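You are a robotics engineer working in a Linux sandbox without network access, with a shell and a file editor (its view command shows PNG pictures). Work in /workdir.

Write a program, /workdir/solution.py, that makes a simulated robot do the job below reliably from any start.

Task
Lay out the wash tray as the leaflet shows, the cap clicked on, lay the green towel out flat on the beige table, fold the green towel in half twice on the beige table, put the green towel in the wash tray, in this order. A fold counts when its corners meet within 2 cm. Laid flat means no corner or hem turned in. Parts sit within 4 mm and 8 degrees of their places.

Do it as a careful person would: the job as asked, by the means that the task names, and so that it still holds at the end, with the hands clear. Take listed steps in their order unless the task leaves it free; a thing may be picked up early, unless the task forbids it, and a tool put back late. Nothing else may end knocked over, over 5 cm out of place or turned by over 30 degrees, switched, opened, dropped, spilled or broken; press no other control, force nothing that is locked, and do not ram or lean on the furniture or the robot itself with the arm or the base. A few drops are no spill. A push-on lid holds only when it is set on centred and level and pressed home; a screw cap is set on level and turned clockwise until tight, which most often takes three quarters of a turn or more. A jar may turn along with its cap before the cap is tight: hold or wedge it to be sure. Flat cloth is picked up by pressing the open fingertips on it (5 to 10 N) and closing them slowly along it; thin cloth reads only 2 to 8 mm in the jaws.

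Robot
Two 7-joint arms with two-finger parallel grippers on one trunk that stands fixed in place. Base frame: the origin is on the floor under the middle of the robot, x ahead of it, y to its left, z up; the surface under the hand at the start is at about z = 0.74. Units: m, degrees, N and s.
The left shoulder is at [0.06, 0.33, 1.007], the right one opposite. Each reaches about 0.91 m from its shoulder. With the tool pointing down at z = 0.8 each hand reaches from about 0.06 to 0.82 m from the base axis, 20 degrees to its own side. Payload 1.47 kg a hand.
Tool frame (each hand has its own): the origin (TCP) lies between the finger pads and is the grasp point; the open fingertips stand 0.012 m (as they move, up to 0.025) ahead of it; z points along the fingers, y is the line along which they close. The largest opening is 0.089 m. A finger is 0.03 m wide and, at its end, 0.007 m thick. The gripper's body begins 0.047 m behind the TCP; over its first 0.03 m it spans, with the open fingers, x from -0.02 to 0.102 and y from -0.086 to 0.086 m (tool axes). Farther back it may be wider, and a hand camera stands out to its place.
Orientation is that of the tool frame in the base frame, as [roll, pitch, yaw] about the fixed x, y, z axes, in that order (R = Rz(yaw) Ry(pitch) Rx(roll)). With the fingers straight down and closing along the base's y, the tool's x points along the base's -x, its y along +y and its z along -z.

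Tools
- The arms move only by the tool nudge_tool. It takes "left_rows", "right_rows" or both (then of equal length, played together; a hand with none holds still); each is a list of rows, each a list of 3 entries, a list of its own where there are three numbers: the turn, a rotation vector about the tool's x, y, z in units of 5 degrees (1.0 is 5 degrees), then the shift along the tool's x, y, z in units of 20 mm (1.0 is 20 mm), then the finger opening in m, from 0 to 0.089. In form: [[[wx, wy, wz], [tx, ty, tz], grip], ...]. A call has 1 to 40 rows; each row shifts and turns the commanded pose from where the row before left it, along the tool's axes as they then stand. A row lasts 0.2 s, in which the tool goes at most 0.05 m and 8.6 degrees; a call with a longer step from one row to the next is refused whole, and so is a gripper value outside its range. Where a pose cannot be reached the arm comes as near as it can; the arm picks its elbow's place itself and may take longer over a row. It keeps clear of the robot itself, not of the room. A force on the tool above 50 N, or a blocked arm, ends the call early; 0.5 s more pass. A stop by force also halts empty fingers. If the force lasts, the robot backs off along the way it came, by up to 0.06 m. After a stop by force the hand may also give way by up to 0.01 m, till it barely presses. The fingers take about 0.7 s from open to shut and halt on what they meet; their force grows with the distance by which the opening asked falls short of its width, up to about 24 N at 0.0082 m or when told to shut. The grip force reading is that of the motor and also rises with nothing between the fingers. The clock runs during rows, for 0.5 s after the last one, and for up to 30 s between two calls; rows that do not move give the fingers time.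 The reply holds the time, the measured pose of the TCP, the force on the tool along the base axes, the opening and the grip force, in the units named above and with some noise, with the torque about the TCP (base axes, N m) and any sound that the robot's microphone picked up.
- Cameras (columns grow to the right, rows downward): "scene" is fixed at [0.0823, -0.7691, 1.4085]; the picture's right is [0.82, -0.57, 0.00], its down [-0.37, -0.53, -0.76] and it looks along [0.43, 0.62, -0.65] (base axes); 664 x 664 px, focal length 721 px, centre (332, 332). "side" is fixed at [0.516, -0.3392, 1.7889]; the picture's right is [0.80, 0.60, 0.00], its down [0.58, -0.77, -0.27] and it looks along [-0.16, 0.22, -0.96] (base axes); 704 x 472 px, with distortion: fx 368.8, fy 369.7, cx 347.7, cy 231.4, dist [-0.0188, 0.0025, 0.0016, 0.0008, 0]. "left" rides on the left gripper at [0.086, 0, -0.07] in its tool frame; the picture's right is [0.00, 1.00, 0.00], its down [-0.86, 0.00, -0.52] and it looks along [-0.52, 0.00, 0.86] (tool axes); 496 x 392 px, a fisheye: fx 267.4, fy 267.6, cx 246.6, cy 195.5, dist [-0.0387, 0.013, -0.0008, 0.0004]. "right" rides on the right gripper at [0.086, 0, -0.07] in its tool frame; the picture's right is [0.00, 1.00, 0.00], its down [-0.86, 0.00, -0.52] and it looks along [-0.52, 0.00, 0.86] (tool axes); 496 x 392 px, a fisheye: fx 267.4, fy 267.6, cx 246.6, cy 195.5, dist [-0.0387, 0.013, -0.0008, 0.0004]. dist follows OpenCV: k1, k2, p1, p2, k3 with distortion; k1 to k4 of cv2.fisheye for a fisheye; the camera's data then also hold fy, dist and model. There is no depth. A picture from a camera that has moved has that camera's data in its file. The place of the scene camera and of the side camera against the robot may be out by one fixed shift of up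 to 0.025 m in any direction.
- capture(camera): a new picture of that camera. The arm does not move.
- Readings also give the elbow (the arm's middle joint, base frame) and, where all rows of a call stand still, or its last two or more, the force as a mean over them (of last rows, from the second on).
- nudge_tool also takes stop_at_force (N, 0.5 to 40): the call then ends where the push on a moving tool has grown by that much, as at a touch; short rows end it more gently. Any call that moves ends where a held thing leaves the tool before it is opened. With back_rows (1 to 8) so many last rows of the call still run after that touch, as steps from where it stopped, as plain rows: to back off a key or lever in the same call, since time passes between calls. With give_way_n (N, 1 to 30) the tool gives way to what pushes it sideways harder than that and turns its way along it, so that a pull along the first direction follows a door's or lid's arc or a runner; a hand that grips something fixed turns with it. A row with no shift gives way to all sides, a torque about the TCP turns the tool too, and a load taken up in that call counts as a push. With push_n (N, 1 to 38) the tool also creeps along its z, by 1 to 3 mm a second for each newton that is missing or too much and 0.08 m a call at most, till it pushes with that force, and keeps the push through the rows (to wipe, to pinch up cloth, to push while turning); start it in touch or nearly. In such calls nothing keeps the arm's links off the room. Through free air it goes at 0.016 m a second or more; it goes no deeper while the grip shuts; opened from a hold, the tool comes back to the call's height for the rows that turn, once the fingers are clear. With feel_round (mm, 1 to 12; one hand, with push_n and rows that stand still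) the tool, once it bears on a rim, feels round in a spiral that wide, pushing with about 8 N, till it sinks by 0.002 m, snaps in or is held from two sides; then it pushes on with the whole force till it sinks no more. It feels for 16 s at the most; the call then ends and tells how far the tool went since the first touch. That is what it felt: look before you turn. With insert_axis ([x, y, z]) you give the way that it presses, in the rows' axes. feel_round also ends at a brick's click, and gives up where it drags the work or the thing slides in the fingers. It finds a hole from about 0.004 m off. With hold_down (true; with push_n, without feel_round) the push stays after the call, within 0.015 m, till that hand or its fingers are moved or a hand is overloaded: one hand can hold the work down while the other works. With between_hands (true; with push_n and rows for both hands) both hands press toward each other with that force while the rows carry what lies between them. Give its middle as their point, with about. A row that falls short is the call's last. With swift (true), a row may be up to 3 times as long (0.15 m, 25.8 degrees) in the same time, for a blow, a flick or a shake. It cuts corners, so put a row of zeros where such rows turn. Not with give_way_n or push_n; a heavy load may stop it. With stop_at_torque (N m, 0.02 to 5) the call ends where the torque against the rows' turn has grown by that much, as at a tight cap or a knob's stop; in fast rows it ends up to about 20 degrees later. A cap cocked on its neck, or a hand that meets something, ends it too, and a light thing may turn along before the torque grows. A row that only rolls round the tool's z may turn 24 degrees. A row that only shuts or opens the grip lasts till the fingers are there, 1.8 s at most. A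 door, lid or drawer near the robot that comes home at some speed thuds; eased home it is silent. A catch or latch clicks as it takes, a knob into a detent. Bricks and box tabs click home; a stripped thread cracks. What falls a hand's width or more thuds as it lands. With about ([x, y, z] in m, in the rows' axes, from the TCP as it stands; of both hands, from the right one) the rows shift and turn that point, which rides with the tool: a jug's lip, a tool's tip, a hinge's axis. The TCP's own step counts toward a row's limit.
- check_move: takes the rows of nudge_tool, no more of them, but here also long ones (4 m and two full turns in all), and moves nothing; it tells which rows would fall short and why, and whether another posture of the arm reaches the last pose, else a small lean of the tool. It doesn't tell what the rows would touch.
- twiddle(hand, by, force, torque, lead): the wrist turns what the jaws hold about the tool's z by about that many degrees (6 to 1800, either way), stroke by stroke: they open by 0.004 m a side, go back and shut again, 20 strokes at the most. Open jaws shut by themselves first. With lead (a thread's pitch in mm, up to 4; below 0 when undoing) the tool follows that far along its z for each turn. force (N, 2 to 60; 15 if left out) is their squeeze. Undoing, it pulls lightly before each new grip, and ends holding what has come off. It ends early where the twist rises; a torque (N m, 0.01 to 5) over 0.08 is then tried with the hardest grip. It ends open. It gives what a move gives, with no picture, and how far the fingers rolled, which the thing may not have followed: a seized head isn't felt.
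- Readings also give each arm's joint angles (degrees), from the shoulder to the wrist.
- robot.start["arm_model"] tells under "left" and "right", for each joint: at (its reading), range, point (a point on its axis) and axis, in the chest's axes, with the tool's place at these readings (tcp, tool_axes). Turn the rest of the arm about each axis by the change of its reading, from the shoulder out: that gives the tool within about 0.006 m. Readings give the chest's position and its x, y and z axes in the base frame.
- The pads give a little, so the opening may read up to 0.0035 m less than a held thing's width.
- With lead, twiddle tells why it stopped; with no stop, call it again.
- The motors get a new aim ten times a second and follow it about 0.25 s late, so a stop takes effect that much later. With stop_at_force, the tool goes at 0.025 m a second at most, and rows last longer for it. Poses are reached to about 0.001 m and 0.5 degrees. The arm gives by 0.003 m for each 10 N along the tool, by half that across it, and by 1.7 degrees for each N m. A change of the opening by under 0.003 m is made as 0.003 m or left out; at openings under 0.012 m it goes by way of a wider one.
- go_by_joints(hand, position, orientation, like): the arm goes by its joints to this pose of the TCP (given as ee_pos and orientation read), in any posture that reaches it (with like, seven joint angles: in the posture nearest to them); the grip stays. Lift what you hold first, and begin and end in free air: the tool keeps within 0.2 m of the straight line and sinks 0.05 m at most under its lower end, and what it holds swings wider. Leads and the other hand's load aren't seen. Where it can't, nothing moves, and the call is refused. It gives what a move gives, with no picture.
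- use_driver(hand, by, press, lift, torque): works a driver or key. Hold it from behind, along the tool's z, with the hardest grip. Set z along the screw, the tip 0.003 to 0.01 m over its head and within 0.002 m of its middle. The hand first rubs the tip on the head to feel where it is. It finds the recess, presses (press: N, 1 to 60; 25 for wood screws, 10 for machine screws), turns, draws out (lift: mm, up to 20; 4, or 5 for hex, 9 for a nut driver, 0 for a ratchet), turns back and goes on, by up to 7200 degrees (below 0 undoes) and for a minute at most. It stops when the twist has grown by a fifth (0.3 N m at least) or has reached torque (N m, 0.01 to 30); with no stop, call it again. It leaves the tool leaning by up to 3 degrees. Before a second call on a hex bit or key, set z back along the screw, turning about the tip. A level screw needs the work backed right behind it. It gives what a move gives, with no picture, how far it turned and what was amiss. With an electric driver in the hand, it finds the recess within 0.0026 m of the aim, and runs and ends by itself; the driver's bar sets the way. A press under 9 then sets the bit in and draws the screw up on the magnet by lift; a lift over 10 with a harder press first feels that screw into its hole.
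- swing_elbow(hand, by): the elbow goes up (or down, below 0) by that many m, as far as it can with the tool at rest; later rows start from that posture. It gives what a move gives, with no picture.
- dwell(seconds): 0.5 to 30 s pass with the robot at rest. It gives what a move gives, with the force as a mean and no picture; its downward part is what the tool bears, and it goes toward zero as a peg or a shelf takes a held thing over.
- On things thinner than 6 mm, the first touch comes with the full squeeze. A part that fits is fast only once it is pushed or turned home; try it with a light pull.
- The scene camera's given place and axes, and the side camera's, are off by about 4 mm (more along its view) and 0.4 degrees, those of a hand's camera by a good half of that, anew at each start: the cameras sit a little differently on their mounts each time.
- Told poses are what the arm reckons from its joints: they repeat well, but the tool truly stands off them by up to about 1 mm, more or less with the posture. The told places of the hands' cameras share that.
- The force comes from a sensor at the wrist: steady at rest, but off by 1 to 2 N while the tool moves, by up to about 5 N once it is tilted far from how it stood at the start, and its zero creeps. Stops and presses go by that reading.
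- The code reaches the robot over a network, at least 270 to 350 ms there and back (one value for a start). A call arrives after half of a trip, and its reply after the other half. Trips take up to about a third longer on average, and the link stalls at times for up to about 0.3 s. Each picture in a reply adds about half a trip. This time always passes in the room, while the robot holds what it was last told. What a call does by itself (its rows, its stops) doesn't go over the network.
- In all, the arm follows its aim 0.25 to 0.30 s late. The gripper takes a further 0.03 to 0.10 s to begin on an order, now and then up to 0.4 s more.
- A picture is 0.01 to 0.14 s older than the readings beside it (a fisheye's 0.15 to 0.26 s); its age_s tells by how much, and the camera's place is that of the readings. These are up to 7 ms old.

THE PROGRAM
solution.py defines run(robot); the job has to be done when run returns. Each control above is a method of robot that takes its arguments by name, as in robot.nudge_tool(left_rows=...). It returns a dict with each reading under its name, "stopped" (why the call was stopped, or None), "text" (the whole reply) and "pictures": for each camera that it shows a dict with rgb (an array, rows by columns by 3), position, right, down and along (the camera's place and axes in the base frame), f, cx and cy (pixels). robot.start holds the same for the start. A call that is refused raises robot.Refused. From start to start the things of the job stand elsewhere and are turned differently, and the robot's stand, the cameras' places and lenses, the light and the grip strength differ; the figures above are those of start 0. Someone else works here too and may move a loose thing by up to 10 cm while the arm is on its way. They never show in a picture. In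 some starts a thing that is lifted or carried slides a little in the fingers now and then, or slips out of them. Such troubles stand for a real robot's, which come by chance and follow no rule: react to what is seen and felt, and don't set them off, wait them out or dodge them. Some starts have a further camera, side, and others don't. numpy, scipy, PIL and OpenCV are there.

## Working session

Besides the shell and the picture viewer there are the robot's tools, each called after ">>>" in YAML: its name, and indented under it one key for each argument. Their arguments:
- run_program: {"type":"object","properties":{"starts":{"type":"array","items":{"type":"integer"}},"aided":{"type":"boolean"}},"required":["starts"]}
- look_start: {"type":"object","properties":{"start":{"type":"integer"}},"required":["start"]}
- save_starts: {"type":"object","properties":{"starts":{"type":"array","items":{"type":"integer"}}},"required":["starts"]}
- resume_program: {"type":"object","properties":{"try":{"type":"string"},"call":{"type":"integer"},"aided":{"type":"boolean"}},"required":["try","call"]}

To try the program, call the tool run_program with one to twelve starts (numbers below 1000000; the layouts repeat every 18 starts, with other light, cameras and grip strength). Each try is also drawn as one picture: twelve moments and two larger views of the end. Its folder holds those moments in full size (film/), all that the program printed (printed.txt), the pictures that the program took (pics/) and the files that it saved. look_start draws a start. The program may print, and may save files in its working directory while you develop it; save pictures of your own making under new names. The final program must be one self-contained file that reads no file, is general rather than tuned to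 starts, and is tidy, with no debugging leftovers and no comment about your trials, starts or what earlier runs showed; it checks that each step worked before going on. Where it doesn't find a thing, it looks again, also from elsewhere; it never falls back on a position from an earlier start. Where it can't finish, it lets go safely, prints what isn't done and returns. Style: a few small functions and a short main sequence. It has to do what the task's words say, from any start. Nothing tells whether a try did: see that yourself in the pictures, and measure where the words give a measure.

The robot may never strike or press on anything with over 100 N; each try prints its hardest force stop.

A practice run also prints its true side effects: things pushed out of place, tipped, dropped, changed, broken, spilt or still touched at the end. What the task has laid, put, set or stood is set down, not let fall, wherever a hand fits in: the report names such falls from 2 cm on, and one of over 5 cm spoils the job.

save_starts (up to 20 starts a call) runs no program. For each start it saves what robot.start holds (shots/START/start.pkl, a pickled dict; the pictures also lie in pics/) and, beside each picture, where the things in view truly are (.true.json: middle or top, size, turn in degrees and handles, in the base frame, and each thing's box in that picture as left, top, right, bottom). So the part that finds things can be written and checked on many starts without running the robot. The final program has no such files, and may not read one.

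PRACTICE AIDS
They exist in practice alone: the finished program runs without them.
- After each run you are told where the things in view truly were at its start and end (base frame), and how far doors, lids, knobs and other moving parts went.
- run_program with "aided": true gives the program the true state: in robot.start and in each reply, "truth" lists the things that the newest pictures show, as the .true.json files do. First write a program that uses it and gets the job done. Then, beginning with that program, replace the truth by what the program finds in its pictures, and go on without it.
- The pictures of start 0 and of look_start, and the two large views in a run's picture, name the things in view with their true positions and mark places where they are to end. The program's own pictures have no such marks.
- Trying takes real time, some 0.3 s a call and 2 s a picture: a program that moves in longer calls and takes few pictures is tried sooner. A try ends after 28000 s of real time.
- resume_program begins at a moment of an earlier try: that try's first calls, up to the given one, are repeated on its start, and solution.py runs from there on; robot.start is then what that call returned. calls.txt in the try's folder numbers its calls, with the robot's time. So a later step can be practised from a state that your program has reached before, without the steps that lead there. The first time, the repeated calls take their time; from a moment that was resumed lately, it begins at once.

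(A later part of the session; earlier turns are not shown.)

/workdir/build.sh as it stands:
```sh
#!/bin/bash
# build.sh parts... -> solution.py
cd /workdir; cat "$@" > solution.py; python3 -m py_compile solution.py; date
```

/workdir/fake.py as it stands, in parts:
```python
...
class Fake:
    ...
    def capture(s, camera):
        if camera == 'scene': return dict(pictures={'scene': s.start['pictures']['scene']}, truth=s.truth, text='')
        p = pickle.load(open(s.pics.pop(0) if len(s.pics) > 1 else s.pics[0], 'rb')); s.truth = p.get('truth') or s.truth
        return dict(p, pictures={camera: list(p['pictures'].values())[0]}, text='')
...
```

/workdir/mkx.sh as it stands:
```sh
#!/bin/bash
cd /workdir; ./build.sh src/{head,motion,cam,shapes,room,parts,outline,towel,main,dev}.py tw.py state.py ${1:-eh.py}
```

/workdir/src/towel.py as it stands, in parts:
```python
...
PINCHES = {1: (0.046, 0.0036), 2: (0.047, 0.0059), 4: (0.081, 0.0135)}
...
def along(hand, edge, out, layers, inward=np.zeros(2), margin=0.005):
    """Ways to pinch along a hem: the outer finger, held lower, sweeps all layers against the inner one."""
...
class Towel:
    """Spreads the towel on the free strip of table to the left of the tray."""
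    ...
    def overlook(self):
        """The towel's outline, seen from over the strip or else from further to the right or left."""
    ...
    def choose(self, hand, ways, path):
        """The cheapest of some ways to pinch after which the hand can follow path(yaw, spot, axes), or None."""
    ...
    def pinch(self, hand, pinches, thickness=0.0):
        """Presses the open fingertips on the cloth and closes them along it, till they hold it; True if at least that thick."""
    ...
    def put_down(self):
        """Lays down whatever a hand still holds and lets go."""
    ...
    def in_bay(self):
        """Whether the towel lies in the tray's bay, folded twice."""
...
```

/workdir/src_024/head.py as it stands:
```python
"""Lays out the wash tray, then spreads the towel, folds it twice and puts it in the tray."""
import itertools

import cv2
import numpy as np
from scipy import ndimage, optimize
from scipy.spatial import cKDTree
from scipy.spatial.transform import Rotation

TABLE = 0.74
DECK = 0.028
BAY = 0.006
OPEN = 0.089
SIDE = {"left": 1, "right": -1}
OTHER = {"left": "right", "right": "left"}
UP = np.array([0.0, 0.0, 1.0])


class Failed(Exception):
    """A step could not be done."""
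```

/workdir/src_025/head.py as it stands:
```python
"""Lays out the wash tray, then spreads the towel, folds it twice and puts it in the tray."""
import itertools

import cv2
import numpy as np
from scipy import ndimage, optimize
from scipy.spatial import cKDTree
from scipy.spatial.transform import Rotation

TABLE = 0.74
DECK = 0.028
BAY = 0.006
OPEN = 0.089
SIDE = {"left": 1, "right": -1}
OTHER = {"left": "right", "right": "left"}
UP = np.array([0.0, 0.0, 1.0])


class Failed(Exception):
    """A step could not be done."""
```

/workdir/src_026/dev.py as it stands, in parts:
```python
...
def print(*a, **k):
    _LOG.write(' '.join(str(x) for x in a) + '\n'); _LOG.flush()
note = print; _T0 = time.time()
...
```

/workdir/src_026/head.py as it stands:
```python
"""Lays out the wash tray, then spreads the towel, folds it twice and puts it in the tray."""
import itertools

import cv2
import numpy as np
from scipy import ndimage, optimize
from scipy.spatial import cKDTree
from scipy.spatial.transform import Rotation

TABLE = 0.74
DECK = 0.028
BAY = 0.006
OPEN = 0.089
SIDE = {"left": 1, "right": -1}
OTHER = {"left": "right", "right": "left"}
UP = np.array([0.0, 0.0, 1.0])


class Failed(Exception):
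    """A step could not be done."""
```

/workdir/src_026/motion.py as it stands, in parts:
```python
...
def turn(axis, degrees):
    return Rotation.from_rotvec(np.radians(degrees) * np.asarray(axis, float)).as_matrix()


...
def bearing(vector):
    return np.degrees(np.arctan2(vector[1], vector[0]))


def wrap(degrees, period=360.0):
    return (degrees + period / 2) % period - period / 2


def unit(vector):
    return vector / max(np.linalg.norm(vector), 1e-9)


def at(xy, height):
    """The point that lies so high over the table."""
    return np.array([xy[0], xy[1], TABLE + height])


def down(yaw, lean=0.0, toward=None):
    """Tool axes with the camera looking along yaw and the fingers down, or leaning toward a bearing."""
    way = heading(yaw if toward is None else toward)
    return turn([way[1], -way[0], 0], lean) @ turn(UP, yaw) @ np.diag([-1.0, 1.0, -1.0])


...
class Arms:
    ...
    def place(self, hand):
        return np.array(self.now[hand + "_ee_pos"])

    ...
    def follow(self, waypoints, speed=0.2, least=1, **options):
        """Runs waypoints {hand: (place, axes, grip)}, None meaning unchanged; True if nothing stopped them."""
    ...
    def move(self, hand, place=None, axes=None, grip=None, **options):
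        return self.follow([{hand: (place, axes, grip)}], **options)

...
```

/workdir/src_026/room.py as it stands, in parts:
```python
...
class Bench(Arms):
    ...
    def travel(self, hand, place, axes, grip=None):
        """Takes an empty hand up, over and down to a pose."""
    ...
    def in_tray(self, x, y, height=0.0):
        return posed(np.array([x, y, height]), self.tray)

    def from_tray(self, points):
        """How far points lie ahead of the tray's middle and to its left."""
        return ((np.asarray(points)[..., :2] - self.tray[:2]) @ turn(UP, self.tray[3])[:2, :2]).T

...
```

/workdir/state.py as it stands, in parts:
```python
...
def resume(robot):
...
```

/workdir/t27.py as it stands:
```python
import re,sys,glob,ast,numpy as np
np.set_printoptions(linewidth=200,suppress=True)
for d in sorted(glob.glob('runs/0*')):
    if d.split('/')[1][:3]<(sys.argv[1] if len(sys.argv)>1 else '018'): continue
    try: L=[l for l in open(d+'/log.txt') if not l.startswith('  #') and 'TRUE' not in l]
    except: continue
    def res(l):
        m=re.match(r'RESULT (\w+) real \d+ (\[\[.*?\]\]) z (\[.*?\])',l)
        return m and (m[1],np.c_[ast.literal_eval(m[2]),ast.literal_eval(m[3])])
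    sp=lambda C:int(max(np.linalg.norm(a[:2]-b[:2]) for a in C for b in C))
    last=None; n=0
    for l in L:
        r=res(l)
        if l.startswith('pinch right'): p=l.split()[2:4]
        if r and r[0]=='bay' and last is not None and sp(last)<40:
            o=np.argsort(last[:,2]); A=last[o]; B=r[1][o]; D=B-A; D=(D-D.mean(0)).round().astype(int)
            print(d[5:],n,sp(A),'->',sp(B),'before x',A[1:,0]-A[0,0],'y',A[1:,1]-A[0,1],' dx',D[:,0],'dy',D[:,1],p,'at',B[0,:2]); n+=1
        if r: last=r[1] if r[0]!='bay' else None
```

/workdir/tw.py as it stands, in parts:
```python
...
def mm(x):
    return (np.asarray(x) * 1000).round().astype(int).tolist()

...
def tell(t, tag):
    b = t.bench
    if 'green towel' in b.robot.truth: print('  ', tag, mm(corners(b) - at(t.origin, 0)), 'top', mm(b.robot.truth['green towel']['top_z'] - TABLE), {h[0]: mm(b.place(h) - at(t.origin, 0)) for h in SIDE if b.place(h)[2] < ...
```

View /workdir/v/a.png

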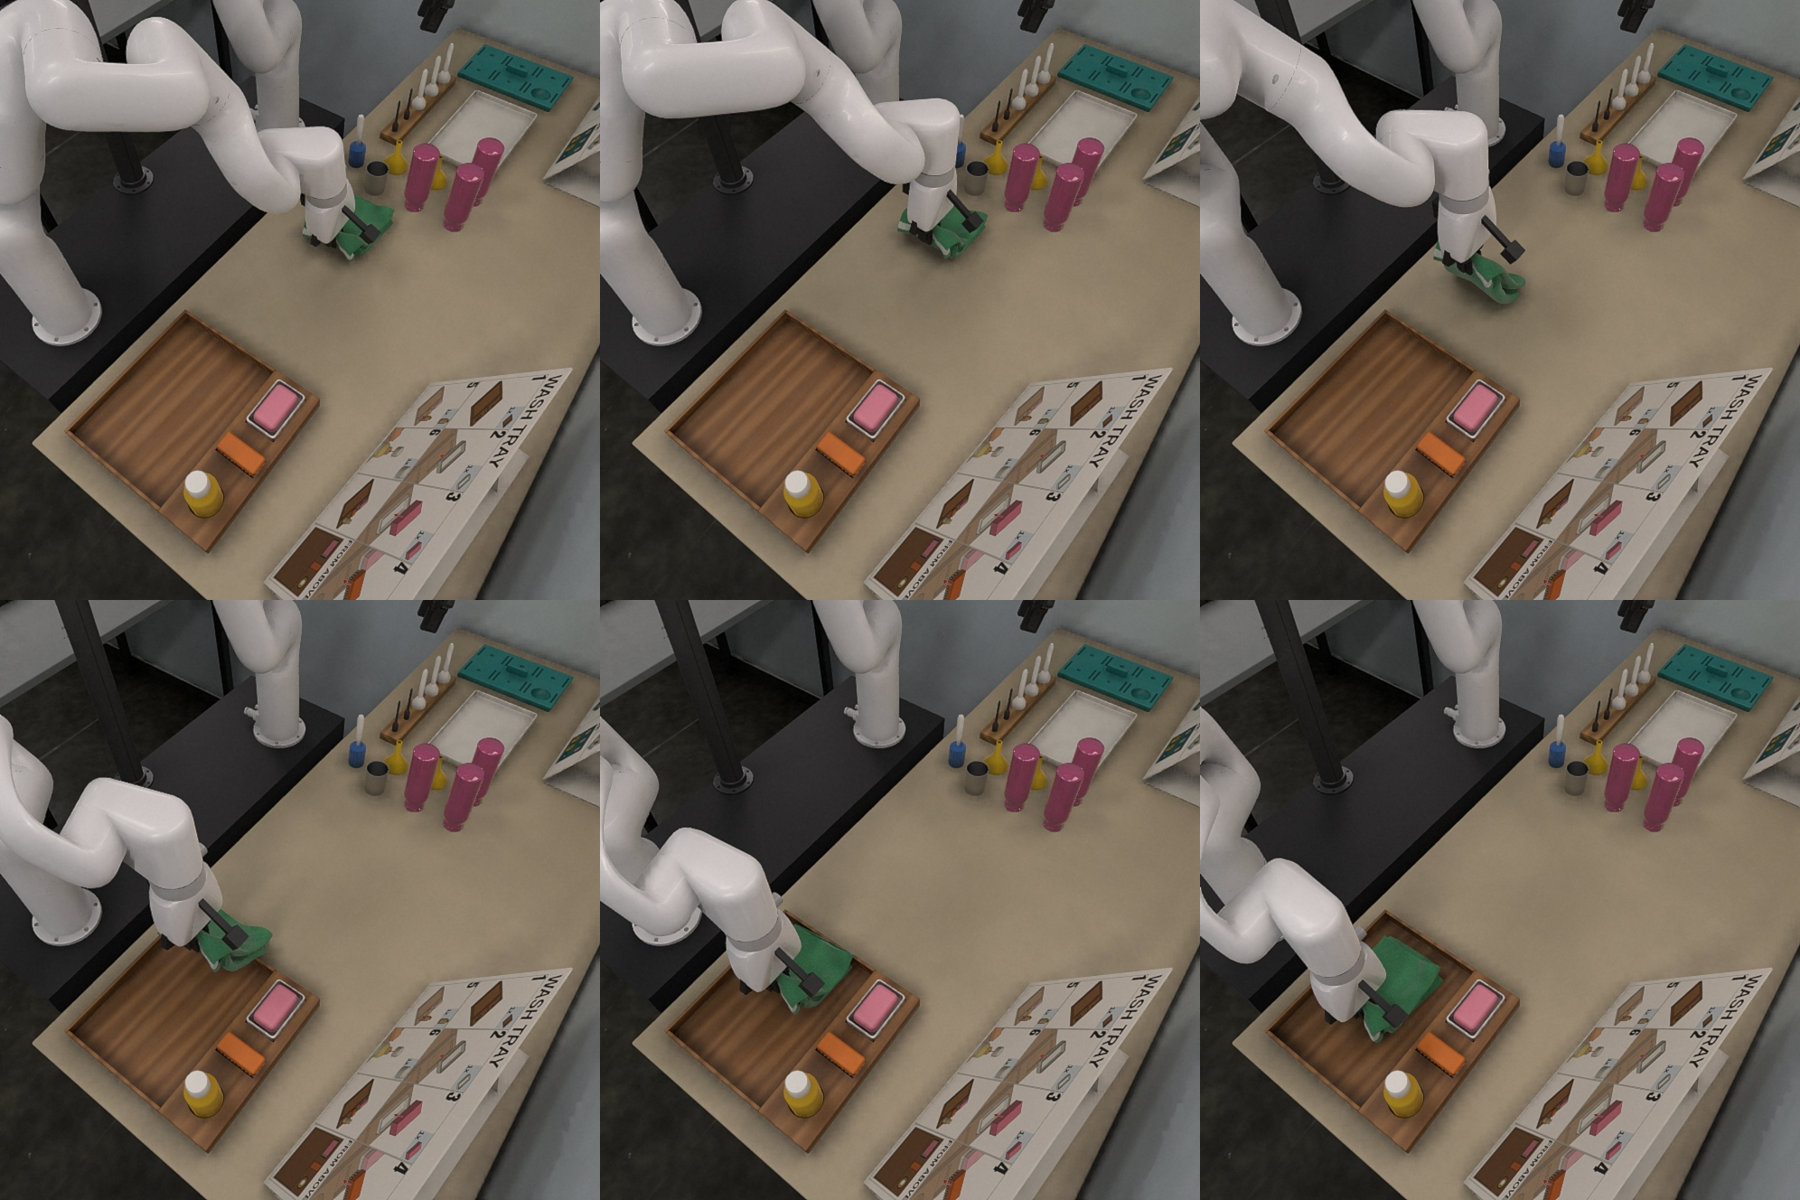

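```bash
cd /workdir; cat > eh.py <<'E'

def run(robot):
    import traceback
    try:
        t = resume(robot); b = t.bench
        t.overlook()
        C = np.array([[[-97, 586], [41, 587]], [[-104, 381], [42, 383]]]) / 1000 + t.origin
        crease = C[1].mean(0)
        out = unit(crease - C[0].mean(0))
        spin = wrap(b.tray[3] - 90 - bearing(out))
        def path(yaw, *_):
            way = ((np.clip(b.from_tray(crease)[1] - 0.11, 0.09, 0.27), 0.13), (0.08, 0.13), (0.02, 0.08), (-0.022, 0.046))
            return [(at(crease - 0.06 * out, 0.06), down(yaw))] + [(b.in_tray(-0.048, y, height), down(yaw + spin)) for y, height in way]
        grip = t.choose("right", along("right", crease, out, 4), path)
        t.pinch("right", grip[2], PINCHES[4][1]); tell(t, 'PINCHED')
        for k, pose in enumerate(path(grip[1])):
            b.follow([{"right": (*pose, None)}], speed=0.11); tell(t, 'P%d' % k)
        t.put_down(); t.in_bay()
    except Exception: print(traceback.format_exc())
    print('END real %d' % (time.time() - _T0))
E
./mkx.sh
```

```text
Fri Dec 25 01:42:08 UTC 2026
```

>>> resume_program:
  try: "026_start91"
  call: 338
  aided: true

```text
start 91: the program ran to its end; ended at 776 s after 20 calls; force stops 0; side effects: none; picture: runs/029_start91/film.png
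truly, at the start (base frame, m): white soap dish middle [0.642, 0.022, 0.749], turned 74.0 degrees; pink soap middle [0.459, -0.102, 0.753], turned 81.0 degrees; orange hand scrubber middle [0.56, 0.141, 0.755], turned -57.0 degrees; yellow lotion bottle middle [0.649, 0.251, 0.793], turned 127.0 degrees; white push cap middle [0.715, 0.157, 0.751], turned 91.0 degrees; green towel middle [0.351, 0.096, 0.763], its own corners [[0.359, 0.08, 0.743], [0.294, -0.009, 0.751], [0.319, 0.169, 0.762], [0.471, 0.053, 0.743]], 25% lying open; beige table top [0.548, 0.233, 0.74], turned 90.0 degrees; wash tray top [0.351, -0.34, 0.746], turned 90.0 degrees; pink fridge bottle middle [0.445, 0.31, 0.815], turned 90.0 degrees; pink fridge bottle middle [0.54, 0.31, 0.815], turned 90.0 degrees; steel brush cup middle [0.35, 0.3, 0.77], turned -90.0 degrees; pink fridge bottle middle [0.54, 0.4, 0.815], turned 90.0 degrees; wash tray middle [0.395, -0.34, 0.754], turned -90.0 degrees; short bottle brush middle [0.272, 0.345, 0.806], turned -90.0 degrees; small yellow funnel middle [0.445, 0.4, 0.775], turned 90.0 degrees; small yellow funnel middle [0.35, 0.39, 0.775], turned 90.0 degrees
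truly, at the end (base frame, m): white soap dish middle [0.5, -0.254, 0.769], turned 90.0 degrees; pink soap middle [0.5, -0.254, 0.777], turned 90.0 degrees; orange hand scrubber middle [0.503, -0.347, 0.773], turned -90.0 degrees; yellow lotion bottle middle [0.502, -0.429, 0.801], turned -91.0 degrees; white push cap middle [0.502, -0.429, 0.853], turned 93.0 degrees; green towel middle [0.349, -0.328, 0.76], its own corners [[0.285, -0.22, 0.749], [0.285, -0.253, 0.754], [0.284, -0.233, 0.755], [0.282, -0.245, 0.771]], 26% lying open; beige table top [0.548, 0.233, 0.74], turned 90.0 degrees; wash tray top [0.351, -0.34, 0.746], turned 90.0 degrees; wash tray middle [0.396, -0.34, 0.754], turned -90.0 degrees; pink fridge bottle middle [0.445, 0.31, 0.815], turned 90.0 degrees; pink fridge bottle middle [0.54, 0.4, 0.815], turned 90.0 degrees; black funnel peg middle [0.295, 0.475, 0.795], turned -90.0 degrees; short bottle brush middle [0.272, 0.345, 0.806], turned -90.0 degrees; small yellow funnel middle [0.35, 0.39, 0.775], turned 90.0 degrees; pink fridge bottle middle [0.54, 0.31, 0.815], turned 90.0 degrees; small yellow funnel middle [0.445, 0.4, 0.775], turned 90.0 degrees
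```

```bash
cd /workdir; grep -vE "TRUE" runs/029_start91/log.txt | cut -c1-200 | grep -E "pinch|PINCHED| P[0-9]|RESULT bay|g1[0-9]\.|Error"
```

```text
  #8 755.4 (20.7) nudge {'push_n': 7} r [0.3664, 0.1101, 0.7735] F[-0.7, -2.9, 8.4] g18.9/23 q[50, 24, 3, 123, 15, 22, 40] 
  #9 756.6 (9.8) nudge  r [0.3662, 0.1153, 0.7742] F[-0.2, -2.1, 6.2] g18.9/23 q[51, 25, 3, 122, 15, 22, 41] 
pinch right 0.08600000000000001 0.0189 22.8 0.03420000000000001
   PINCHED [[-97, 574, 3], [-93, 565, 8], [-94, 585, 7], [-91, 575, 26]] top 58 {'r': [-29, 454, 34]}
  #10 758.0 (9.8) nudge  r [0.3642, 0.1031, 0.7964] F[-0.9, -0.1, 0.1] g17.8/21 q[59, 25, -4, 113, 2, 41, 53] 
   P0 [[-95, 555, 3], [-91, 546, 8], [-92, 565, 7], [-89, 555, 26]] top 81 {'r': [-31, 442, 56]}
  #11 760.7 (17.4) nudge  r [0.3455, -0.0691, 0.8704] F[-0.3, -0.1, -0.5] g17.8/21 q[51, -7, -9, 142, -1, 45, 43] 
   P1 [[-112, 328, 3], [-107, 319, 8], [-109, 340, 3], [-108, 337, 16]] top 155 {'r': [-50, 270, 130]}
  #12 763.3 (13.1) nudge  r [0.3461, -0.2582, 0.8703] F[-0.9, 0.3, -0.2] g17.8/21 q[36, -29, -23, 159, -15, 48, 25] 
   P2 [[-104, 185, 3], [-105, 160, 25], [-105, 175, 14], [-108, 176, 39]] top 155 {'r': [-49, 81, 130]}
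  #13 765.0 (8.5) nudge  r [0.3483, -0.3194, 0.8199] F[-0.9, -0.1, 0.0] g17.8/21 q[30, -22, -32, 163, -20, 37, 16] 
   P3 [[-111, 135, 24], [-109, 111, 15], [-112, 130, 28], [-113, 123, 32]] top 105 {'r': [-47, 19, 80]}
  #14 766.5 (7.5) nudge  r [0.3472, -0.3607, 0.7872] F[-0.9, 1.0, 3.3] g17.8/22 q[28, -15, -40, 164, -19, 28, 7] 
   P4 [[-110, 121, 9], [-109, 89, 14], [-111, 108, 15], [-112, 96, 31]] top 72 {'r': [-48, -22, 47]}
  #15 767.8 (8.5) nudge  r [0.3469, -0.3607, 0.7873] F[-0.57, 1.02, 3.2] g17.8/21 q[28, -15, -39, 164, -19, 28, 7] 
RESULT bay real 139 [[-110, 119], [-110, 86], [-111, 106], [-113, 94]] z [9, 14, 15, 31] d01,12,23,30,02,13 [33, 20, 20, 33, 14, 19] 50 0.26
```

```bash
cd /workdir; python3 t27.py 023 | cut -c1-140 | grep -v 026_ | grep -v 027_ | head -70; ls runs | cut -c1-3 | uniq -c | tail -12
```

```text
023_start39 0 28 -> 24 before x [15 16 10] y [10 23 12]  dx [ 6  0 -2 -5] dy [24 -9 -7 -8] ['0.072', '0.0156'] at [-121  123]
023_start43 0 9 -> 9 before x [ 1  3 -4] y [-4  5 -1]  dx [-2 -2  2  2] dy [ 2  2 -2 -2] ['0.072', '0.0181'] at [-112  110]
023_start46 0 26 -> 25 before x [14 12  7] y [12 24 12]  dx [ 0  0  2 -2] dy [ 2 -2  0 -2] ['0.072', '0.0161'] at [-123   94]
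024_start50 0 13 -> 23 before x [5 5 8] y [ 2  5 -8]  dx [ 0  0  1 -1] dy [ 8  0 -2 -6] ['0.086', '0.0164'] at [-120  113]
024_start59 0 15 -> 12 before x [12  6 -3] y [6 8 2]  dx [ 0 -4 -1  6] dy [ 4  1  0 -6] ['0.072', '0.0173'] at [-122   99]
024_start66 0 15 -> 15 before x [11 15  8] y [  2   3 -10]  dx [ 0  0 -2  2] dy [ 0 -1  1 -1] ['0.072', '0.016'] at [-121  103]
025_start72 0 14 -> 19 before x [-11  -6  -8] y [-4  7 -7]  dx [-8 -2  9  0] dy [-1  2  1 -1] ['0.086', '0.0183'] at [-110  113]
025_start72 1 37 -> 40 before x [3 9 0] y [29 36 20]  dx [ 3  3 -2 -4] dy [-2  1  2 -2] ['0.086', '0.0191'] at [-110   65]
025_start72 2 38 -> 23 before x [-1  6 -6] y [32 38 17]  dx [-2 -2  2  1] dy [22 -7 -8 -7] ['0.086', '0.0183'] at [-93 122]
025_start74 0 16 -> 17 before x [ 6  8 10] y [ 4 14  4]  dx [-2 -2  6  0] dy [ 5  2 -2 -4] ['0.086', '0.0177'] at [-127  106]
025_start74 1 26 -> 26 before x [ 3 18 11] y [10 20  4]  dx [-4  0  3  2] dy [ 8  0 -4 -4] ['0.086', '0.0181'] at [-122  116]
025_start79 0 28 -> 27 before x [-23 -14 -24] y [ -7  -3 -16]  dx [-6  0  6  0] dy [ 0  5  1 -5] ['0.086', '0.0184'] at [-102  119]
025_start82 0 4 -> 15 before x [-3 -1  1] y [3 4 1]  dx [-10   0   6   4] dy [-2  4  1 -2] ['0.086', '0.0173'] at [-128  104]
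025_start82 1 34 -> 23 before x [ 7 17 12] y [26 30 15]  dx [ 0 -1  3 -1] dy [13 -3 -5 -6] ['0.086', '0.0156'] at [-114  119]
025_start82 2 22 -> 27 before x [ 4 18  8] y [11 14  0]  dx [ 2  1  1 -4] dy [-4  4  4 -4] ['0.086', '0.0184'] at [-109  103]
025_start82 3 21 -> 26 before x [-4 15  3] y [10 15  0]  dx [-2  4  2 -4] dy [ 0  0  2 -2] ['0.086', '0.0189'] at [-99 120]
025_start83 0 13 -> 15 before x [7 2 2] y [ 8 12 -1]  dx [-1 -5  7  0] dy [ 3 -1  0 -1] ['0.086', '0.0163'] at [-122  108]
025_start83 1 21 -> 22 before x [-1  9  4] y [ 8 19  3]  dx [-8  2  0  5] dy [ 2  0 -2 -1] ['0.086', '0.0185'] at [-114  109]
028_start91 0 20 -> 31 before x [4 3 6] y [-8 12  2]  dx [ 4  0  0 -4] dy [18 -5 -6 -8] ['0.08600000000000001', '0.0185'] at [-112  119]
029_start91 0 20 -> 33 before x [4 3 6] y [-8 12  2]  dx [ 4  0  0 -5] dy [19 -6 -6 -8] ['0.08600000000000001', '0.0189'] at [-110  119]
      6 018
      6 019
      1 020
      1 021
      6 022
      6 023
      6 024
      6 025
     12 026
      1 027
      1 028
      1 029
```

```bash
cd /workdir; cat > eh_t.py <<'E'

def run(robot):
    import traceback
    try:
        t = resume(robot); b = t.bench
        t.overlook()
        C = np.array([[[-97, 586], [41, 587]], [[-104, 381], [42, 383]]]) / 1000 + t.origin
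        crease = C[1].mean(0)
        out = unit(crease - C[0].mean(0))
        spin = wrap(b.tray[3] - 90 - bearing(out))
        def path(yaw, *_):
            way = WAY
            return [(at(crease - 0.06 * out, 0.06), down(yaw))] + [(b.in_tray(-0.048, y, height), down(yaw + spin)) for y, height in way]
        grip = t.choose("right", along("right", crease, out, 4, margin=MARGIN), path)
        t.pinch("right", grip[2], PINCHES[4][1]); tell(t, 'PINCHED')
        for k, pose in enumerate(path(grip[1])):
            b.follow([{"right": (*pose, None)}], speed=0.11); tell(t, 'P%d' % k)
        t.put_down(); t.in_bay()
    except Exception: print(traceback.format_exc())
    print('END real %d' % (time.time() - _T0))
MARGIN = 0.005
WAY = ((0.27, 0.13), (0.08, 0.13), (0.02, 0.08), (-0.022, 0.046))
E
(cat eh_t.py; echo 'WAY = ((0.27, 0.15), (0.17, 0.17), (0.095, 0.17), (0.02, 0.082), (-0.022, 0.046))') > eh.py; ./mkx.sh
cat > sx.sh <<'E'
#!/bin/bash
cd /workdir; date; grep -vE "TRUE" $(ls -d runs/* | tail -1)/log.txt | cut -c1-170 | grep -E "^pinch|PINCHED| P[0-9]|RESULT bay|SEEN|Error|g1[0-9]\." | sed -E 's/ q\[.*//' | tail -n +2
E
chmod +x sx.sh
```

```text
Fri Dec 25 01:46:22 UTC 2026
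```

>>> resume_program:
  try: "026_start91"
  call: 338
  aided: true

```text
start 91: the program ran to its end; ended at 777 s after 21 calls; force stops 0; side effects: none; picture: runs/030_start91/film.png
truly, at the start (base frame, m): white soap dish middle [0.642, 0.022, 0.749], turned 74.0 degrees; pink soap middle [0.459, -0.102, 0.753], turned 81.0 degrees; orange hand scrubber middle [0.56, 0.141, 0.755], turned -57.0 degrees; yellow lotion bottle middle [0.649, 0.251, 0.793], turned 127.0 degrees; white push cap middle [0.715, 0.157, 0.751], turned 91.0 degrees; green towel middle [0.351, 0.096, 0.763], its own corners [[0.359, 0.08, 0.743], [0.294, -0.009, 0.751], [0.319, 0.169, 0.762], [0.471, 0.053, 0.743]], 25% lying open; beige table top [0.548, 0.233, 0.74], turned 90.0 degrees; wash tray top [0.351, -0.34, 0.746], turned 90.0 degrees; pink fridge bottle middle [0.445, 0.31, 0.815], turned 90.0 degrees; pink fridge bottle middle [0.54, 0.31, 0.815], turned 90.0 degrees; steel brush cup middle [0.35, 0.3, 0.77], turned -90.0 degrees; pink fridge bottle middle [0.54, 0.4, 0.815], turned 90.0 degrees; wash tray middle [0.395, -0.34, 0.754], turned -90.0 degrees; short bottle brush middle [0.272, 0.345, 0.806], turned -90.0 degrees; small yellow funnel middle [0.445, 0.4, 0.775], turned 90.0 degrees; small yellow funnel middle [0.35, 0.39, 0.775], turned 90.0 degrees
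truly, at the end (base frame, m): white soap dish middle [0.5, -0.254, 0.769], turned 90.0 degrees; pink soap middle [0.5, -0.254, 0.777], turned 90.0 degrees; orange hand scrubber middle [0.503, -0.347, 0.773], turned -90.0 degrees; yellow lotion bottle middle [0.502, -0.429, 0.801], turned -91.0 degrees; white push cap middle [0.502, -0.429, 0.853], turned 93.0 degrees; green towel middle [0.349, -0.326, 0.76], its own corners [[0.289, -0.217, 0.749], [0.284, -0.252, 0.754], [0.286, -0.231, 0.754], [0.28, -0.244, 0.771]], 26% lying open; beige table top [0.548, 0.233, 0.74], turned 90.0 degrees; wash tray top [0.351, -0.34, 0.746], turned 90.0 degrees; wash tray middle [0.396, -0.34, 0.754], turned -90.0 degrees; pink fridge bottle middle [0.445, 0.31, 0.815], turned 90.0 degrees; pink fridge bottle middle [0.54, 0.4, 0.815], turned 90.0 degrees; black funnel peg middle [0.295, 0.475, 0.795], turned -90.0 degrees; short bottle brush middle [0.272, 0.345, 0.806], turned -90.0 degrees; small yellow funnel middle [0.35, 0.39, 0.775], turned 90.0 degrees; pink fridge bottle middle [0.54, 0.31, 0.815], turned 90.0 degrees; small yellow funnel middle [0.445, 0.4, 0.775], turned 90.0 degrees
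```

```bash
cd /workdir; ./sx.sh
```

```text
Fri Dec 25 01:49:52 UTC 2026
  #8 755.6 (17.7) nudge {'push_n': 7} r [0.3671, 0.1096, 0.7735] F[-0.9, -3.1, 8.7] g18.5/26
  #9 756.9 (6.6) nudge  r [0.367, 0.1157, 0.7743] F[-0.7, -2.3, 6.6] g17.8/25
pinch right 0.08600000000000001 0.0178 25.2 0.0343
   PINCHED [[-95, 576, 3], [-91, 567, 8], [-92, 587, 7], [-89, 576, 26]] top 57 {'r': [-28, 455, 34]}
  #10 758.1 (8.4) nudge  r [0.3641, 0.1024, 0.7963] F[-1.0, -0.5, -0.1] g17.1/23
   P0 [[-94, 554, 3], [-91, 545, 8], [-91, 564, 7], [-89, 554, 26]] top 81 {'r': [-31, 441, 56]}
  #11 760.9 (16.9) nudge  r [0.3456, -0.0683, 0.8915] F[-0.7, -0.2, -0.4] g17.1/24
   P1 [[-105, 295, 3], [-105, 279, 11], [-104, 304, 3], [-111, 296, 15]] top 176 {'r': [-49, 271, 151]}
  #12 762.8 (11.1) nudge  r [0.3465, -0.1691, 0.9095] F[-0.3, 0.0, -0.3] g17.1/24
   P2 [[-95, 186, 3], [-100, 177, 26], [-99, 182, 10], [-109, 195, 31]] top 194 {'r': [-49, 170, 169]}
  #13 764.5 (8.1) nudge  r [0.3466, -0.2439, 0.9101] F[-0.6, -0.2, -0.3] g17.1/23
   P3 [[-100, 163, 22], [-105, 133, 39], [-104, 155, 33], [-113, 146, 44]] top 195 {'r': [-48, 95, 170]}
  #14 766.6 (10.8) nudge  r [0.3466, -0.3185, 0.8217] F[-0.4, -0.4, 0.3] g17.1/24
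   P4 [[-106, 135, 20], [-109, 104, 14], [-109, 127, 20], [-117, 115, 32]] top 106 {'r': [-48, 20, 82]}
  #15 768.1 (9.2) nudge  r [0.3472, -0.3614, 0.7878] F[-0.5, 0.7, 3.1] g17.1/23
   P5 [[-106, 121, 9], [-110, 86, 14], [-108, 107, 15], [-114, 94, 31]] top 72 {'r': [-48, -23, 48]}
  #16 769.3 (8.2) nudge  r [0.3471, -0.3614, 0.7875] F[-0.74, 0.76, 3.32] g17.1/23
RESULT bay real 140 [[-106, 122], [-111, 87], [-109, 108], [-115, 95]] z [9, 14, 14, 31] d01,12,23,30,02,13 [35, 21, 22, 35, 15, 19] 50 0.26
   SEEN area 0.26 crease 0.36 [([-123, -82], 88, 5), ([23, -80], 93, 3), ([28, 102], 95, 4), ([-104, 120], 109, 3)]
```

```bash
cd /workdir; cat >> eh_t.py <<'E'
SCOOP, PUSH = 0, 7
def pinch(self, hand, pinches, thickness=0.0):
    bench = self.bench
    spot, axes, gap, shift = pinches[0]
    bench.travel(hand, at(spot, 0.06), axes, gap)
    bench.move(hand, at(spot, 0.015), stop_at_force=5)
    way = unit(shift); end = turn([way[1], -way[0], 0], SCOOP) @ axes
    back = 0.025 * (axes[:, 2] - end[:, 2]) * [1, 1, 0]
    bench.move(hand, bench.place(hand) + np.r_[0.85 * shift, 0] + back, end, grip=0.009, least=int(gap / 0.007), push_n=PUSH)
    bench.follow([{hand: (bench.place(hand) + np.r_[0.15 * shift, 0.002], None, 0.004)}, {hand: (None, None, 0.0)}])
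    self.pinched[hand] = gap, np.r_[shift, 0] @ axes[:, 1]
    note("pinch", hand, gap, bench.gap(hand), bench.now[hand + "_grasp_force"], bench.place(hand)[2] - TABLE)
Towel.pinch = pinch
E
(cat eh_t.py; echo 'SCOOP = 14') > eh.py; ./mkx.sh
```

```text
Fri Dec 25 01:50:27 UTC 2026
```

>>> resume_program:
  try: "026_start91"
  call: 338
  aided: true

```text
start 91: the program ran to its end; ended at 777 s after 20 calls; force stops 0; side effects: none; picture: runs/031_start91/film.png
truly, at the start (base frame, m): white soap dish middle [0.642, 0.022, 0.749], turned 74.0 degrees; pink soap middle [0.459, -0.102, 0.753], turned 81.0 degrees; orange hand scrubber middle [0.56, 0.141, 0.755], turned -57.0 degrees; yellow lotion bottle middle [0.649, 0.251, 0.793], turned 127.0 degrees; white push cap middle [0.715, 0.157, 0.751], turned 91.0 degrees; green towel middle [0.351, 0.096, 0.763], its own corners [[0.359, 0.08, 0.743], [0.294, -0.009, 0.751], [0.319, 0.169, 0.762], [0.471, 0.053, 0.743]], 25% lying open; beige table top [0.548, 0.233, 0.74], turned 90.0 degrees; wash tray top [0.351, -0.34, 0.746], turned 90.0 degrees; pink fridge bottle middle [0.445, 0.31, 0.815], turned 90.0 degrees; pink fridge bottle middle [0.54, 0.31, 0.815], turned 90.0 degrees; steel brush cup middle [0.35, 0.3, 0.77], turned -90.0 degrees; pink fridge bottle middle [0.54, 0.4, 0.815], turned 90.0 degrees; wash tray middle [0.395, -0.34, 0.754], turned -90.0 degrees; short bottle brush middle [0.272, 0.345, 0.806], turned -90.0 degrees; small yellow funnel middle [0.445, 0.4, 0.775], turned 90.0 degrees; small yellow funnel middle [0.35, 0.39, 0.775], turned 90.0 degrees
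truly, at the end (base frame, m): white soap dish middle [0.5, -0.254, 0.769], turned 90.0 degrees; pink soap middle [0.5, -0.254, 0.777], turned 90.0 degrees; orange hand scrubber middle [0.503, -0.347, 0.773], turned -90.0 degrees; yellow lotion bottle middle [0.502, -0.429, 0.801], turned -91.0 degrees; white push cap middle [0.502, -0.429, 0.853], turned 93.0 degrees; green towel middle [0.348, -0.327, 0.76], its own corners [[0.283, -0.222, 0.749], [0.283, -0.252, 0.754], [0.281, -0.232, 0.755], [0.282, -0.239, 0.771]], 26% lying open; beige table top [0.548, 0.233, 0.74], turned 90.0 degrees; wash tray top [0.351, -0.34, 0.746], turned 90.0 degrees; wash tray middle [0.396, -0.34, 0.754], turned -90.0 degrees; pink fridge bottle middle [0.445, 0.31, 0.815], turned 90.0 degrees; pink fridge bottle middle [0.54, 0.4, 0.815], turned 90.0 degrees; black funnel peg middle [0.295, 0.475, 0.795], turned -90.0 degrees; short bottle brush middle [0.272, 0.345, 0.806], turned -90.0 degrees; small yellow funnel middle [0.35, 0.39, 0.775], turned 90.0 degrees; pink fridge bottle middle [0.54, 0.31, 0.815], turned 90.0 degrees; small yellow funnel middle [0.445, 0.4, 0.775], turned 90.0 degrees
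```

```bash
cd /workdir; ./sx.sh
```

```text
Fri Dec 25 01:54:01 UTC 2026
  #8 755.6 (19.3) nudge {'push_n': 7} r [0.3655, 0.103, 0.7704] F[-1.0, -2.3, 5.3] g19.9/26
  #9 757.2 (10.5) nudge  r [0.3656, 0.109, 0.7713] F[-0.6, -1.6, 2.5] g19.9/25
pinch right 0.08600000000000001 0.0199 25.2 0.031299999999999994
   PINCHED [[-97, 578, 3], [-93, 570, 8], [-94, 590, 8], [-91, 579, 26]] top 52 {'r': [-29, 448, 31]}
  #10 759.0 (12.0) nudge  r [0.365, 0.102, 0.7989] F[-0.9, -0.5, -0.2] g19.2/24
   P0 [[-99, 555, 3], [-95, 546, 8], [-97, 566, 7], [-94, 556, 26]] top 81 {'r': [-30, 441, 59]}
  #11 761.7 (15.0) nudge  r [0.3455, -0.0685, 0.8696] F[-0.7, -0.1, -0.2] g19.2/25
   P1 [[-116, 331, 3], [-112, 323, 8], [-113, 343, 3], [-112, 340, 18]] top 151 {'r': [-50, 270, 130]}
  #12 764.3 (16.4) nudge  r [0.3472, -0.2594, 0.8701] F[-0.5, 0.1, 0.1] g19.2/24
   P2 [[-109, 184, 3], [-109, 162, 23], [-110, 176, 13], [-110, 179, 34]] top 152 {'r': [-48, 79, 130]}
  #13 766.2 (11.7) nudge  r [0.3469, -0.319, 0.8195] F[-0.8, -0.1, -0.4] g19.2/24
   P3 [[-117, 135, 24], [-115, 114, 16], [-118, 133, 29], [-117, 127, 36]] top 101 {'r': [-48, 20, 80]}
  #14 767.6 (9.0) nudge  r [0.3466, -0.3606, 0.7871] F[-0.8, 1.0, 2.4] g19.2/24
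   P4 [[-113, 120, 9], [-112, 90, 14], [-114, 110, 15], [-113, 102, 31]] top 69 {'r': [-48, -22, 47]}
  #15 768.9 (8.3) nudge  r [0.3465, -0.3604, 0.7871] F[-0.59, 0.67, 2.49] g19.2/24
RESULT bay real 144 [[-112, 117], [-112, 87], [-114, 107], [-113, 100]] z [9, 14, 15, 31] d01,12,23,30,02,13 [30, 20, 17, 27, 11, 21] 49 0.26
   SEEN area 0.26 crease 0.29 [([-122, -86], 85, 4), ([24, -84], 84, 6), ([22, 107], 93, 5), ([-117, 112], 90, 6)]
```

```bash
cd /workdir; python3 - <<'E'
s=open('eh_t.py').read()
s=s.replace("t.put_down(); t.in_bay()\n","t.put_down(); t.in_bay(); views(t)\n")
s+='''
def aim(b, hand, eye, target, yaw):
    along_ = unit(target - eye); pitch = np.degrees(np.arccos(-along_[2]))
    axes = down(yaw, pitch - 31.3)
    place = eye - axes @ np.array([0.086, 0, -0.07])
    ok = b.travel(hand, place, axes, OPEN); print('view', ok, mm(place - at(b.tray, 0)), pitch)
    if ok: b.robot.capture(camera=hand)
def views(t):
    b = t.bench; c = b.in_tray(-0.10, 0.10, 0.015)
    for hand, d, yaw in (('right', [0.0, 0.0, 0.17], 180), ('right', [0.0, -0.16, 0.16], 90), ('right', [0.0, 0.12, 0.16], -90)):
        try: aim(b, hand, c + d, c, yaw)
        except Exception as e: print(e)
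'''
open('eh_t.py','w').write(s)
E
(cat eh_t.py; echo 'SCOOP = 0') > eh.py; ./mkx.sh; python3 - <<'E'
import numpy as np
exec(open('/workdir/src/head.py').read()); exec(open('/workdir/src/motion.py').read())
for lean in (0,-31.3,13.7):
    a=down(90,lean); print(lean,(a@[-0.52,0,0.86]).round(2),(a@[0.086,0,-0.07]).round(3))
E
```

```text
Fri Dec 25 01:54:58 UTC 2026
0 [ 0.    0.52 -0.86] [-0.    -0.086  0.07 ]
-31.3 [ 0. -0. -1.] [-0.    -0.037  0.104]
13.7 [ 0.    0.71 -0.71] [-0.    -0.1    0.048]
```

```bash
cd /workdir; sed -i "s/('right', \[0.0, 0.0, 0.17\], 180)/('right', [0.05, 0.0, 0.16], 180)/" eh_t.py; (cat eh_t.py; echo 'SCOOP = 0') > eh.py; ./mkx.sh
```

```text
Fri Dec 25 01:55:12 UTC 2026
```

>>> resume_program:
  try: "026_start91"
  call: 338
  aided: true

```text
start 91: the program ran to its end; ended at 794 s after 31 calls; force stops 0; side effects: none; picture: runs/032_start91/film.png
truly, at the start (base frame, m): white soap dish middle [0.642, 0.022, 0.749], turned 74.0 degrees; pink soap middle [0.459, -0.102, 0.753], turned 81.0 degrees; orange hand scrubber middle [0.56, 0.141, 0.755], turned -57.0 degrees; yellow lotion bottle middle [0.649, 0.251, 0.793], turned 127.0 degrees; white push cap middle [0.715, 0.157, 0.751], turned 91.0 degrees; green towel middle [0.351, 0.096, 0.763], its own corners [[0.359, 0.08, 0.743], [0.294, -0.009, 0.751], [0.319, 0.169, 0.762], [0.471, 0.053, 0.743]], 25% lying open; beige table top [0.548, 0.233, 0.74], turned 90.0 degrees; wash tray top [0.351, -0.34, 0.746], turned 90.0 degrees; pink fridge bottle middle [0.445, 0.31, 0.815], turned 90.0 degrees; pink fridge bottle middle [0.54, 0.31, 0.815], turned 90.0 degrees; steel brush cup middle [0.35, 0.3, 0.77], turned -90.0 degrees; pink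 fridge bottle middle [0.54, 0.4, 0.815], turned 90.0 degrees; wash tray middle [0.395, -0.34, 0.754], turned -90.0 degrees; short bottle brush middle [0.272, 0.345, 0.806], turned -90.0 degrees; small yellow funnel middle [0.445, 0.4, 0.775], turned 90.0 degrees; small yellow funnel middle [0.35, 0.39, 0.775], turned 90.0 degrees
truly, at the end (base frame, m): white soap dish middle [0.5, -0.254, 0.769], turned 90.0 degrees; pink soap middle [0.5, -0.254, 0.777], turned 90.0 degrees; orange hand scrubber middle [0.503, -0.347, 0.773], turned -90.0 degrees; yellow lotion bottle middle [0.502, -0.429, 0.801], turned -91.0 degrees; white push cap middle [0.502, -0.429, 0.853], turned 93.0 degrees; green towel middle [0.35, -0.327, 0.76], its own corners [[0.288, -0.219, 0.749], [0.288, -0.25, 0.754], [0.287, -0.23, 0.755], [0.285, -0.242, 0.771]], 26% lying open; beige table top [0.548, 0.233, 0.74], turned 90.0 degrees; wash tray top [0.351, -0.34, 0.746], turned 90.0 degrees; wash tray middle [0.396, -0.34, 0.754], turned -90.0 degrees; pink fridge bottle middle [0.445, 0.31, 0.815], turned 90.0 degrees; pink fridge bottle middle [0.54, 0.4, 0.815], turned 90.0 degrees; black funnel peg middle [0.295, 0.475, 0.795], turned -90.0 degrees; short bottle brush middle [0.272, 0.345, 0.806], turned -90.0 degrees; small yellow funnel middle [0.35, 0.39, 0.775], turned 90.0 degrees; pink fridge bottle middle [0.54, 0.31, 0.815], turned 90.0 degrees; small yellow funnel middle [0.445, 0.4, 0.775], turned 90.0 degrees
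```

```bash
cd /workdir; ./sx.sh | tail -3; grep view runs/032_start91/log.txt; (cat eh_t.py; echo 'MARGIN = 0.012') > eh.py; ./mkx.sh
```

```text
  #15 768.0 (9.9) nudge  r [0.3471, -0.3614, 0.7877] F[-0.64, 1.05, 3.08] g17.5/23
RESULT bay real 150 [[-107, 120], [-107, 89], [-108, 109], [-110, 97]] z [9, 14, 15, 31] d01,12,23,30,02,13 [31, 20, 20, 31, 12, 19] 51 0.26
   SEEN area 0.26 crease 0.45 [([-122, -83], 87, 6), ([23, -83], 88, 5), ([27, 103], 94, 5), ([-111, 118], 88, 6)]
view True [-117, 100, 86] 17.354024636261332
view True [-100, 40, 127] 45.0
view True [-100, 127, 114] 36.869897645844006
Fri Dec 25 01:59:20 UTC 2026
```

>>> resume_program:
  try: "026_start91"
  call: 338
  aided: true

```text
start 91: the program ran to its end; ended at 792 s after 30 calls; force stops 0; side effects: none; picture: runs/033_start91/film.png
truly, at the start (base frame, m): white soap dish middle [0.642, 0.022, 0.749], turned 74.0 degrees; pink soap middle [0.459, -0.102, 0.753], turned 81.0 degrees; orange hand scrubber middle [0.56, 0.141, 0.755], turned -57.0 degrees; yellow lotion bottle middle [0.649, 0.251, 0.793], turned 127.0 degrees; white push cap middle [0.715, 0.157, 0.751], turned 91.0 degrees; green towel middle [0.351, 0.096, 0.763], its own corners [[0.359, 0.08, 0.743], [0.294, -0.009, 0.751], [0.319, 0.169, 0.762], [0.471, 0.053, 0.743]], 25% lying open; beige table top [0.548, 0.233, 0.74], turned 90.0 degrees; wash tray top [0.351, -0.34, 0.746], turned 90.0 degrees; pink fridge bottle middle [0.445, 0.31, 0.815], turned 90.0 degrees; pink fridge bottle middle [0.54, 0.31, 0.815], turned 90.0 degrees; steel brush cup middle [0.35, 0.3, 0.77], turned -90.0 degrees; pink fridge bottle middle [0.54, 0.4, 0.815], turned 90.0 degrees; wash tray middle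 [0.395, -0.34, 0.754], turned -90.0 degrees; short bottle brush middle [0.272, 0.345, 0.806], turned -90.0 degrees; small yellow funnel middle [0.445, 0.4, 0.775], turned 90.0 degrees; small yellow funnel middle [0.35, 0.39, 0.775], turned 90.0 degrees
truly, at the end (base frame, m): white soap dish middle [0.5, -0.254, 0.769], turned 90.0 degrees; pink soap middle [0.5, -0.254, 0.777], turned 90.0 degrees; orange hand scrubber middle [0.503, -0.347, 0.773], turned -90.0 degrees; yellow lotion bottle middle [0.502, -0.429, 0.801], turned -91.0 degrees; white push cap middle [0.502, -0.429, 0.853], turned 93.0 degrees; green towel middle [0.348, -0.328, 0.76], its own corners [[0.276, -0.243, 0.749], [0.282, -0.248, 0.754], [0.281, -0.228, 0.754], [0.281, -0.239, 0.771]], 26% lying open; beige table top [0.548, 0.233, 0.74], turned 90.0 degrees; wash tray top [0.351, -0.34, 0.746], turned 90.0 degrees; wash tray middle [0.396, -0.34, 0.754], turned -90.0 degrees; pink fridge bottle middle [0.445, 0.31, 0.815], turned 90.0 degrees; pink fridge bottle middle [0.54, 0.4, 0.815], turned 90.0 degrees; black funnel peg middle [0.295, 0.475, 0.795], turned -90.0 degrees; short bottle brush middle [0.272, 0.345, 0.806], turned -90.0 degrees; small yellow funnel middle [0.35, 0.39, 0.775], turned 90.0 degrees; pink fridge bottle middle [0.54, 0.31, 0.815], turned 90.0 degrees; small yellow funnel middle [0.445, 0.4, 0.775], turned 90.0 degrees
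```

```bash
cd /workdir; ./sx.sh; grep view runs/033_start91/log.txt; python3 - <<'E'
from PIL import Image
import glob
W=Image.new('RGB',(4*496,2*392))
for r,run in enumerate(('032','033')):
    for k,f in enumerate(sorted(glob.glob(f'runs/{run}_start91/pics/*_right.png'))[-4:]): W.paste(Image.open(f),(k*496,r*392))
W.save('v/a.png')
E
```

```text
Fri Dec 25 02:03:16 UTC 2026
  #8 755.2 (16.4) nudge {'push_n': 7} r [0.3669, 0.1051, 0.7734] F[-0.7, -3.1, 8.4] g16.8/23
  #9 756.5 (6.9) nudge  r [0.3663, 0.1109, 0.774] F[-1.4, -2.2, 5.6] g16.8/23
pinch right 0.089 0.0168 22.9 0.03400000000000003
   PINCHED [[-96, 575, 3], [-92, 566, 8], [-93, 586, 8], [-90, 575, 26]] top 55 {'r': [-29, 450, 34]}
  #10 757.7 (8.9) nudge  r [0.3643, 0.1019, 0.7968] F[-0.6, 0.1, -0.2] g16.1/21
   P0 [[-106, 547, 3], [-102, 538, 8], [-104, 558, 7], [-102, 549, 25]] top 77 {'r': [-31, 441, 57]}
  #11 760.4 (13.6) nudge  r [0.3462, -0.069, 0.8694] F[-0.6, -0.1, -0.2] g16.1/21
   P1 [[-123, 317, 3], [-118, 311, 8], [-121, 332, 3], [-119, 330, 17]] top 150 {'r': [-49, 270, 129]}
  #12 763.0 (15.9) nudge  r [0.3465, -0.2581, 0.8699] F[-0.6, 0.4, -0.3] g16.1/21
   P2 [[-119, 163, 14], [-113, 160, 25], [-114, 174, 13], [-114, 177, 35]] top 150 {'r': [-49, 81, 130]}
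  #13 764.7 (11.4) nudge  r [0.3476, -0.32, 0.8205] F[-0.7, 0.1, -0.3] g16.1/21
   P3 [[-124, 115, 9], [-119, 110, 14], [-122, 131, 19], [-121, 124, 32]] top 101 {'r': [-47, 19, 81]}
  #14 766.2 (10.7) nudge  r [0.3479, -0.3608, 0.787] F[-0.8, 1.6, 3.0] g16.1/21
   P4 [[-119, 96, 9], [-113, 91, 14], [-114, 111, 14], [-114, 100, 31]] top 67 {'r': [-47, -22, 47]}
  #15 767.4 (8.1) nudge  r [0.3478, -0.3608, 0.787] F[-0.69, 1.2, 3.09] g16.1/20
RESULT bay real 127 [[-119, 96], [-113, 91], [-114, 111], [-114, 100]] z [9, 14, 14, 31] d01,12,23,30,02,13 [9, 20, 20, 22, 16, 19] 51 0.26
   SEEN area 0.26 crease 0.38 [([-114, -88], 75, 10), ([26, -81], 84, 4), ([18, 109], 97, 4), ([-118, 112], 93, 5)]
view True [-117, 100, 86] 17.354024636261332
view True [-100, 40, 127] 45.0
view True [-100, 127, 114] 36.869897645844006
```

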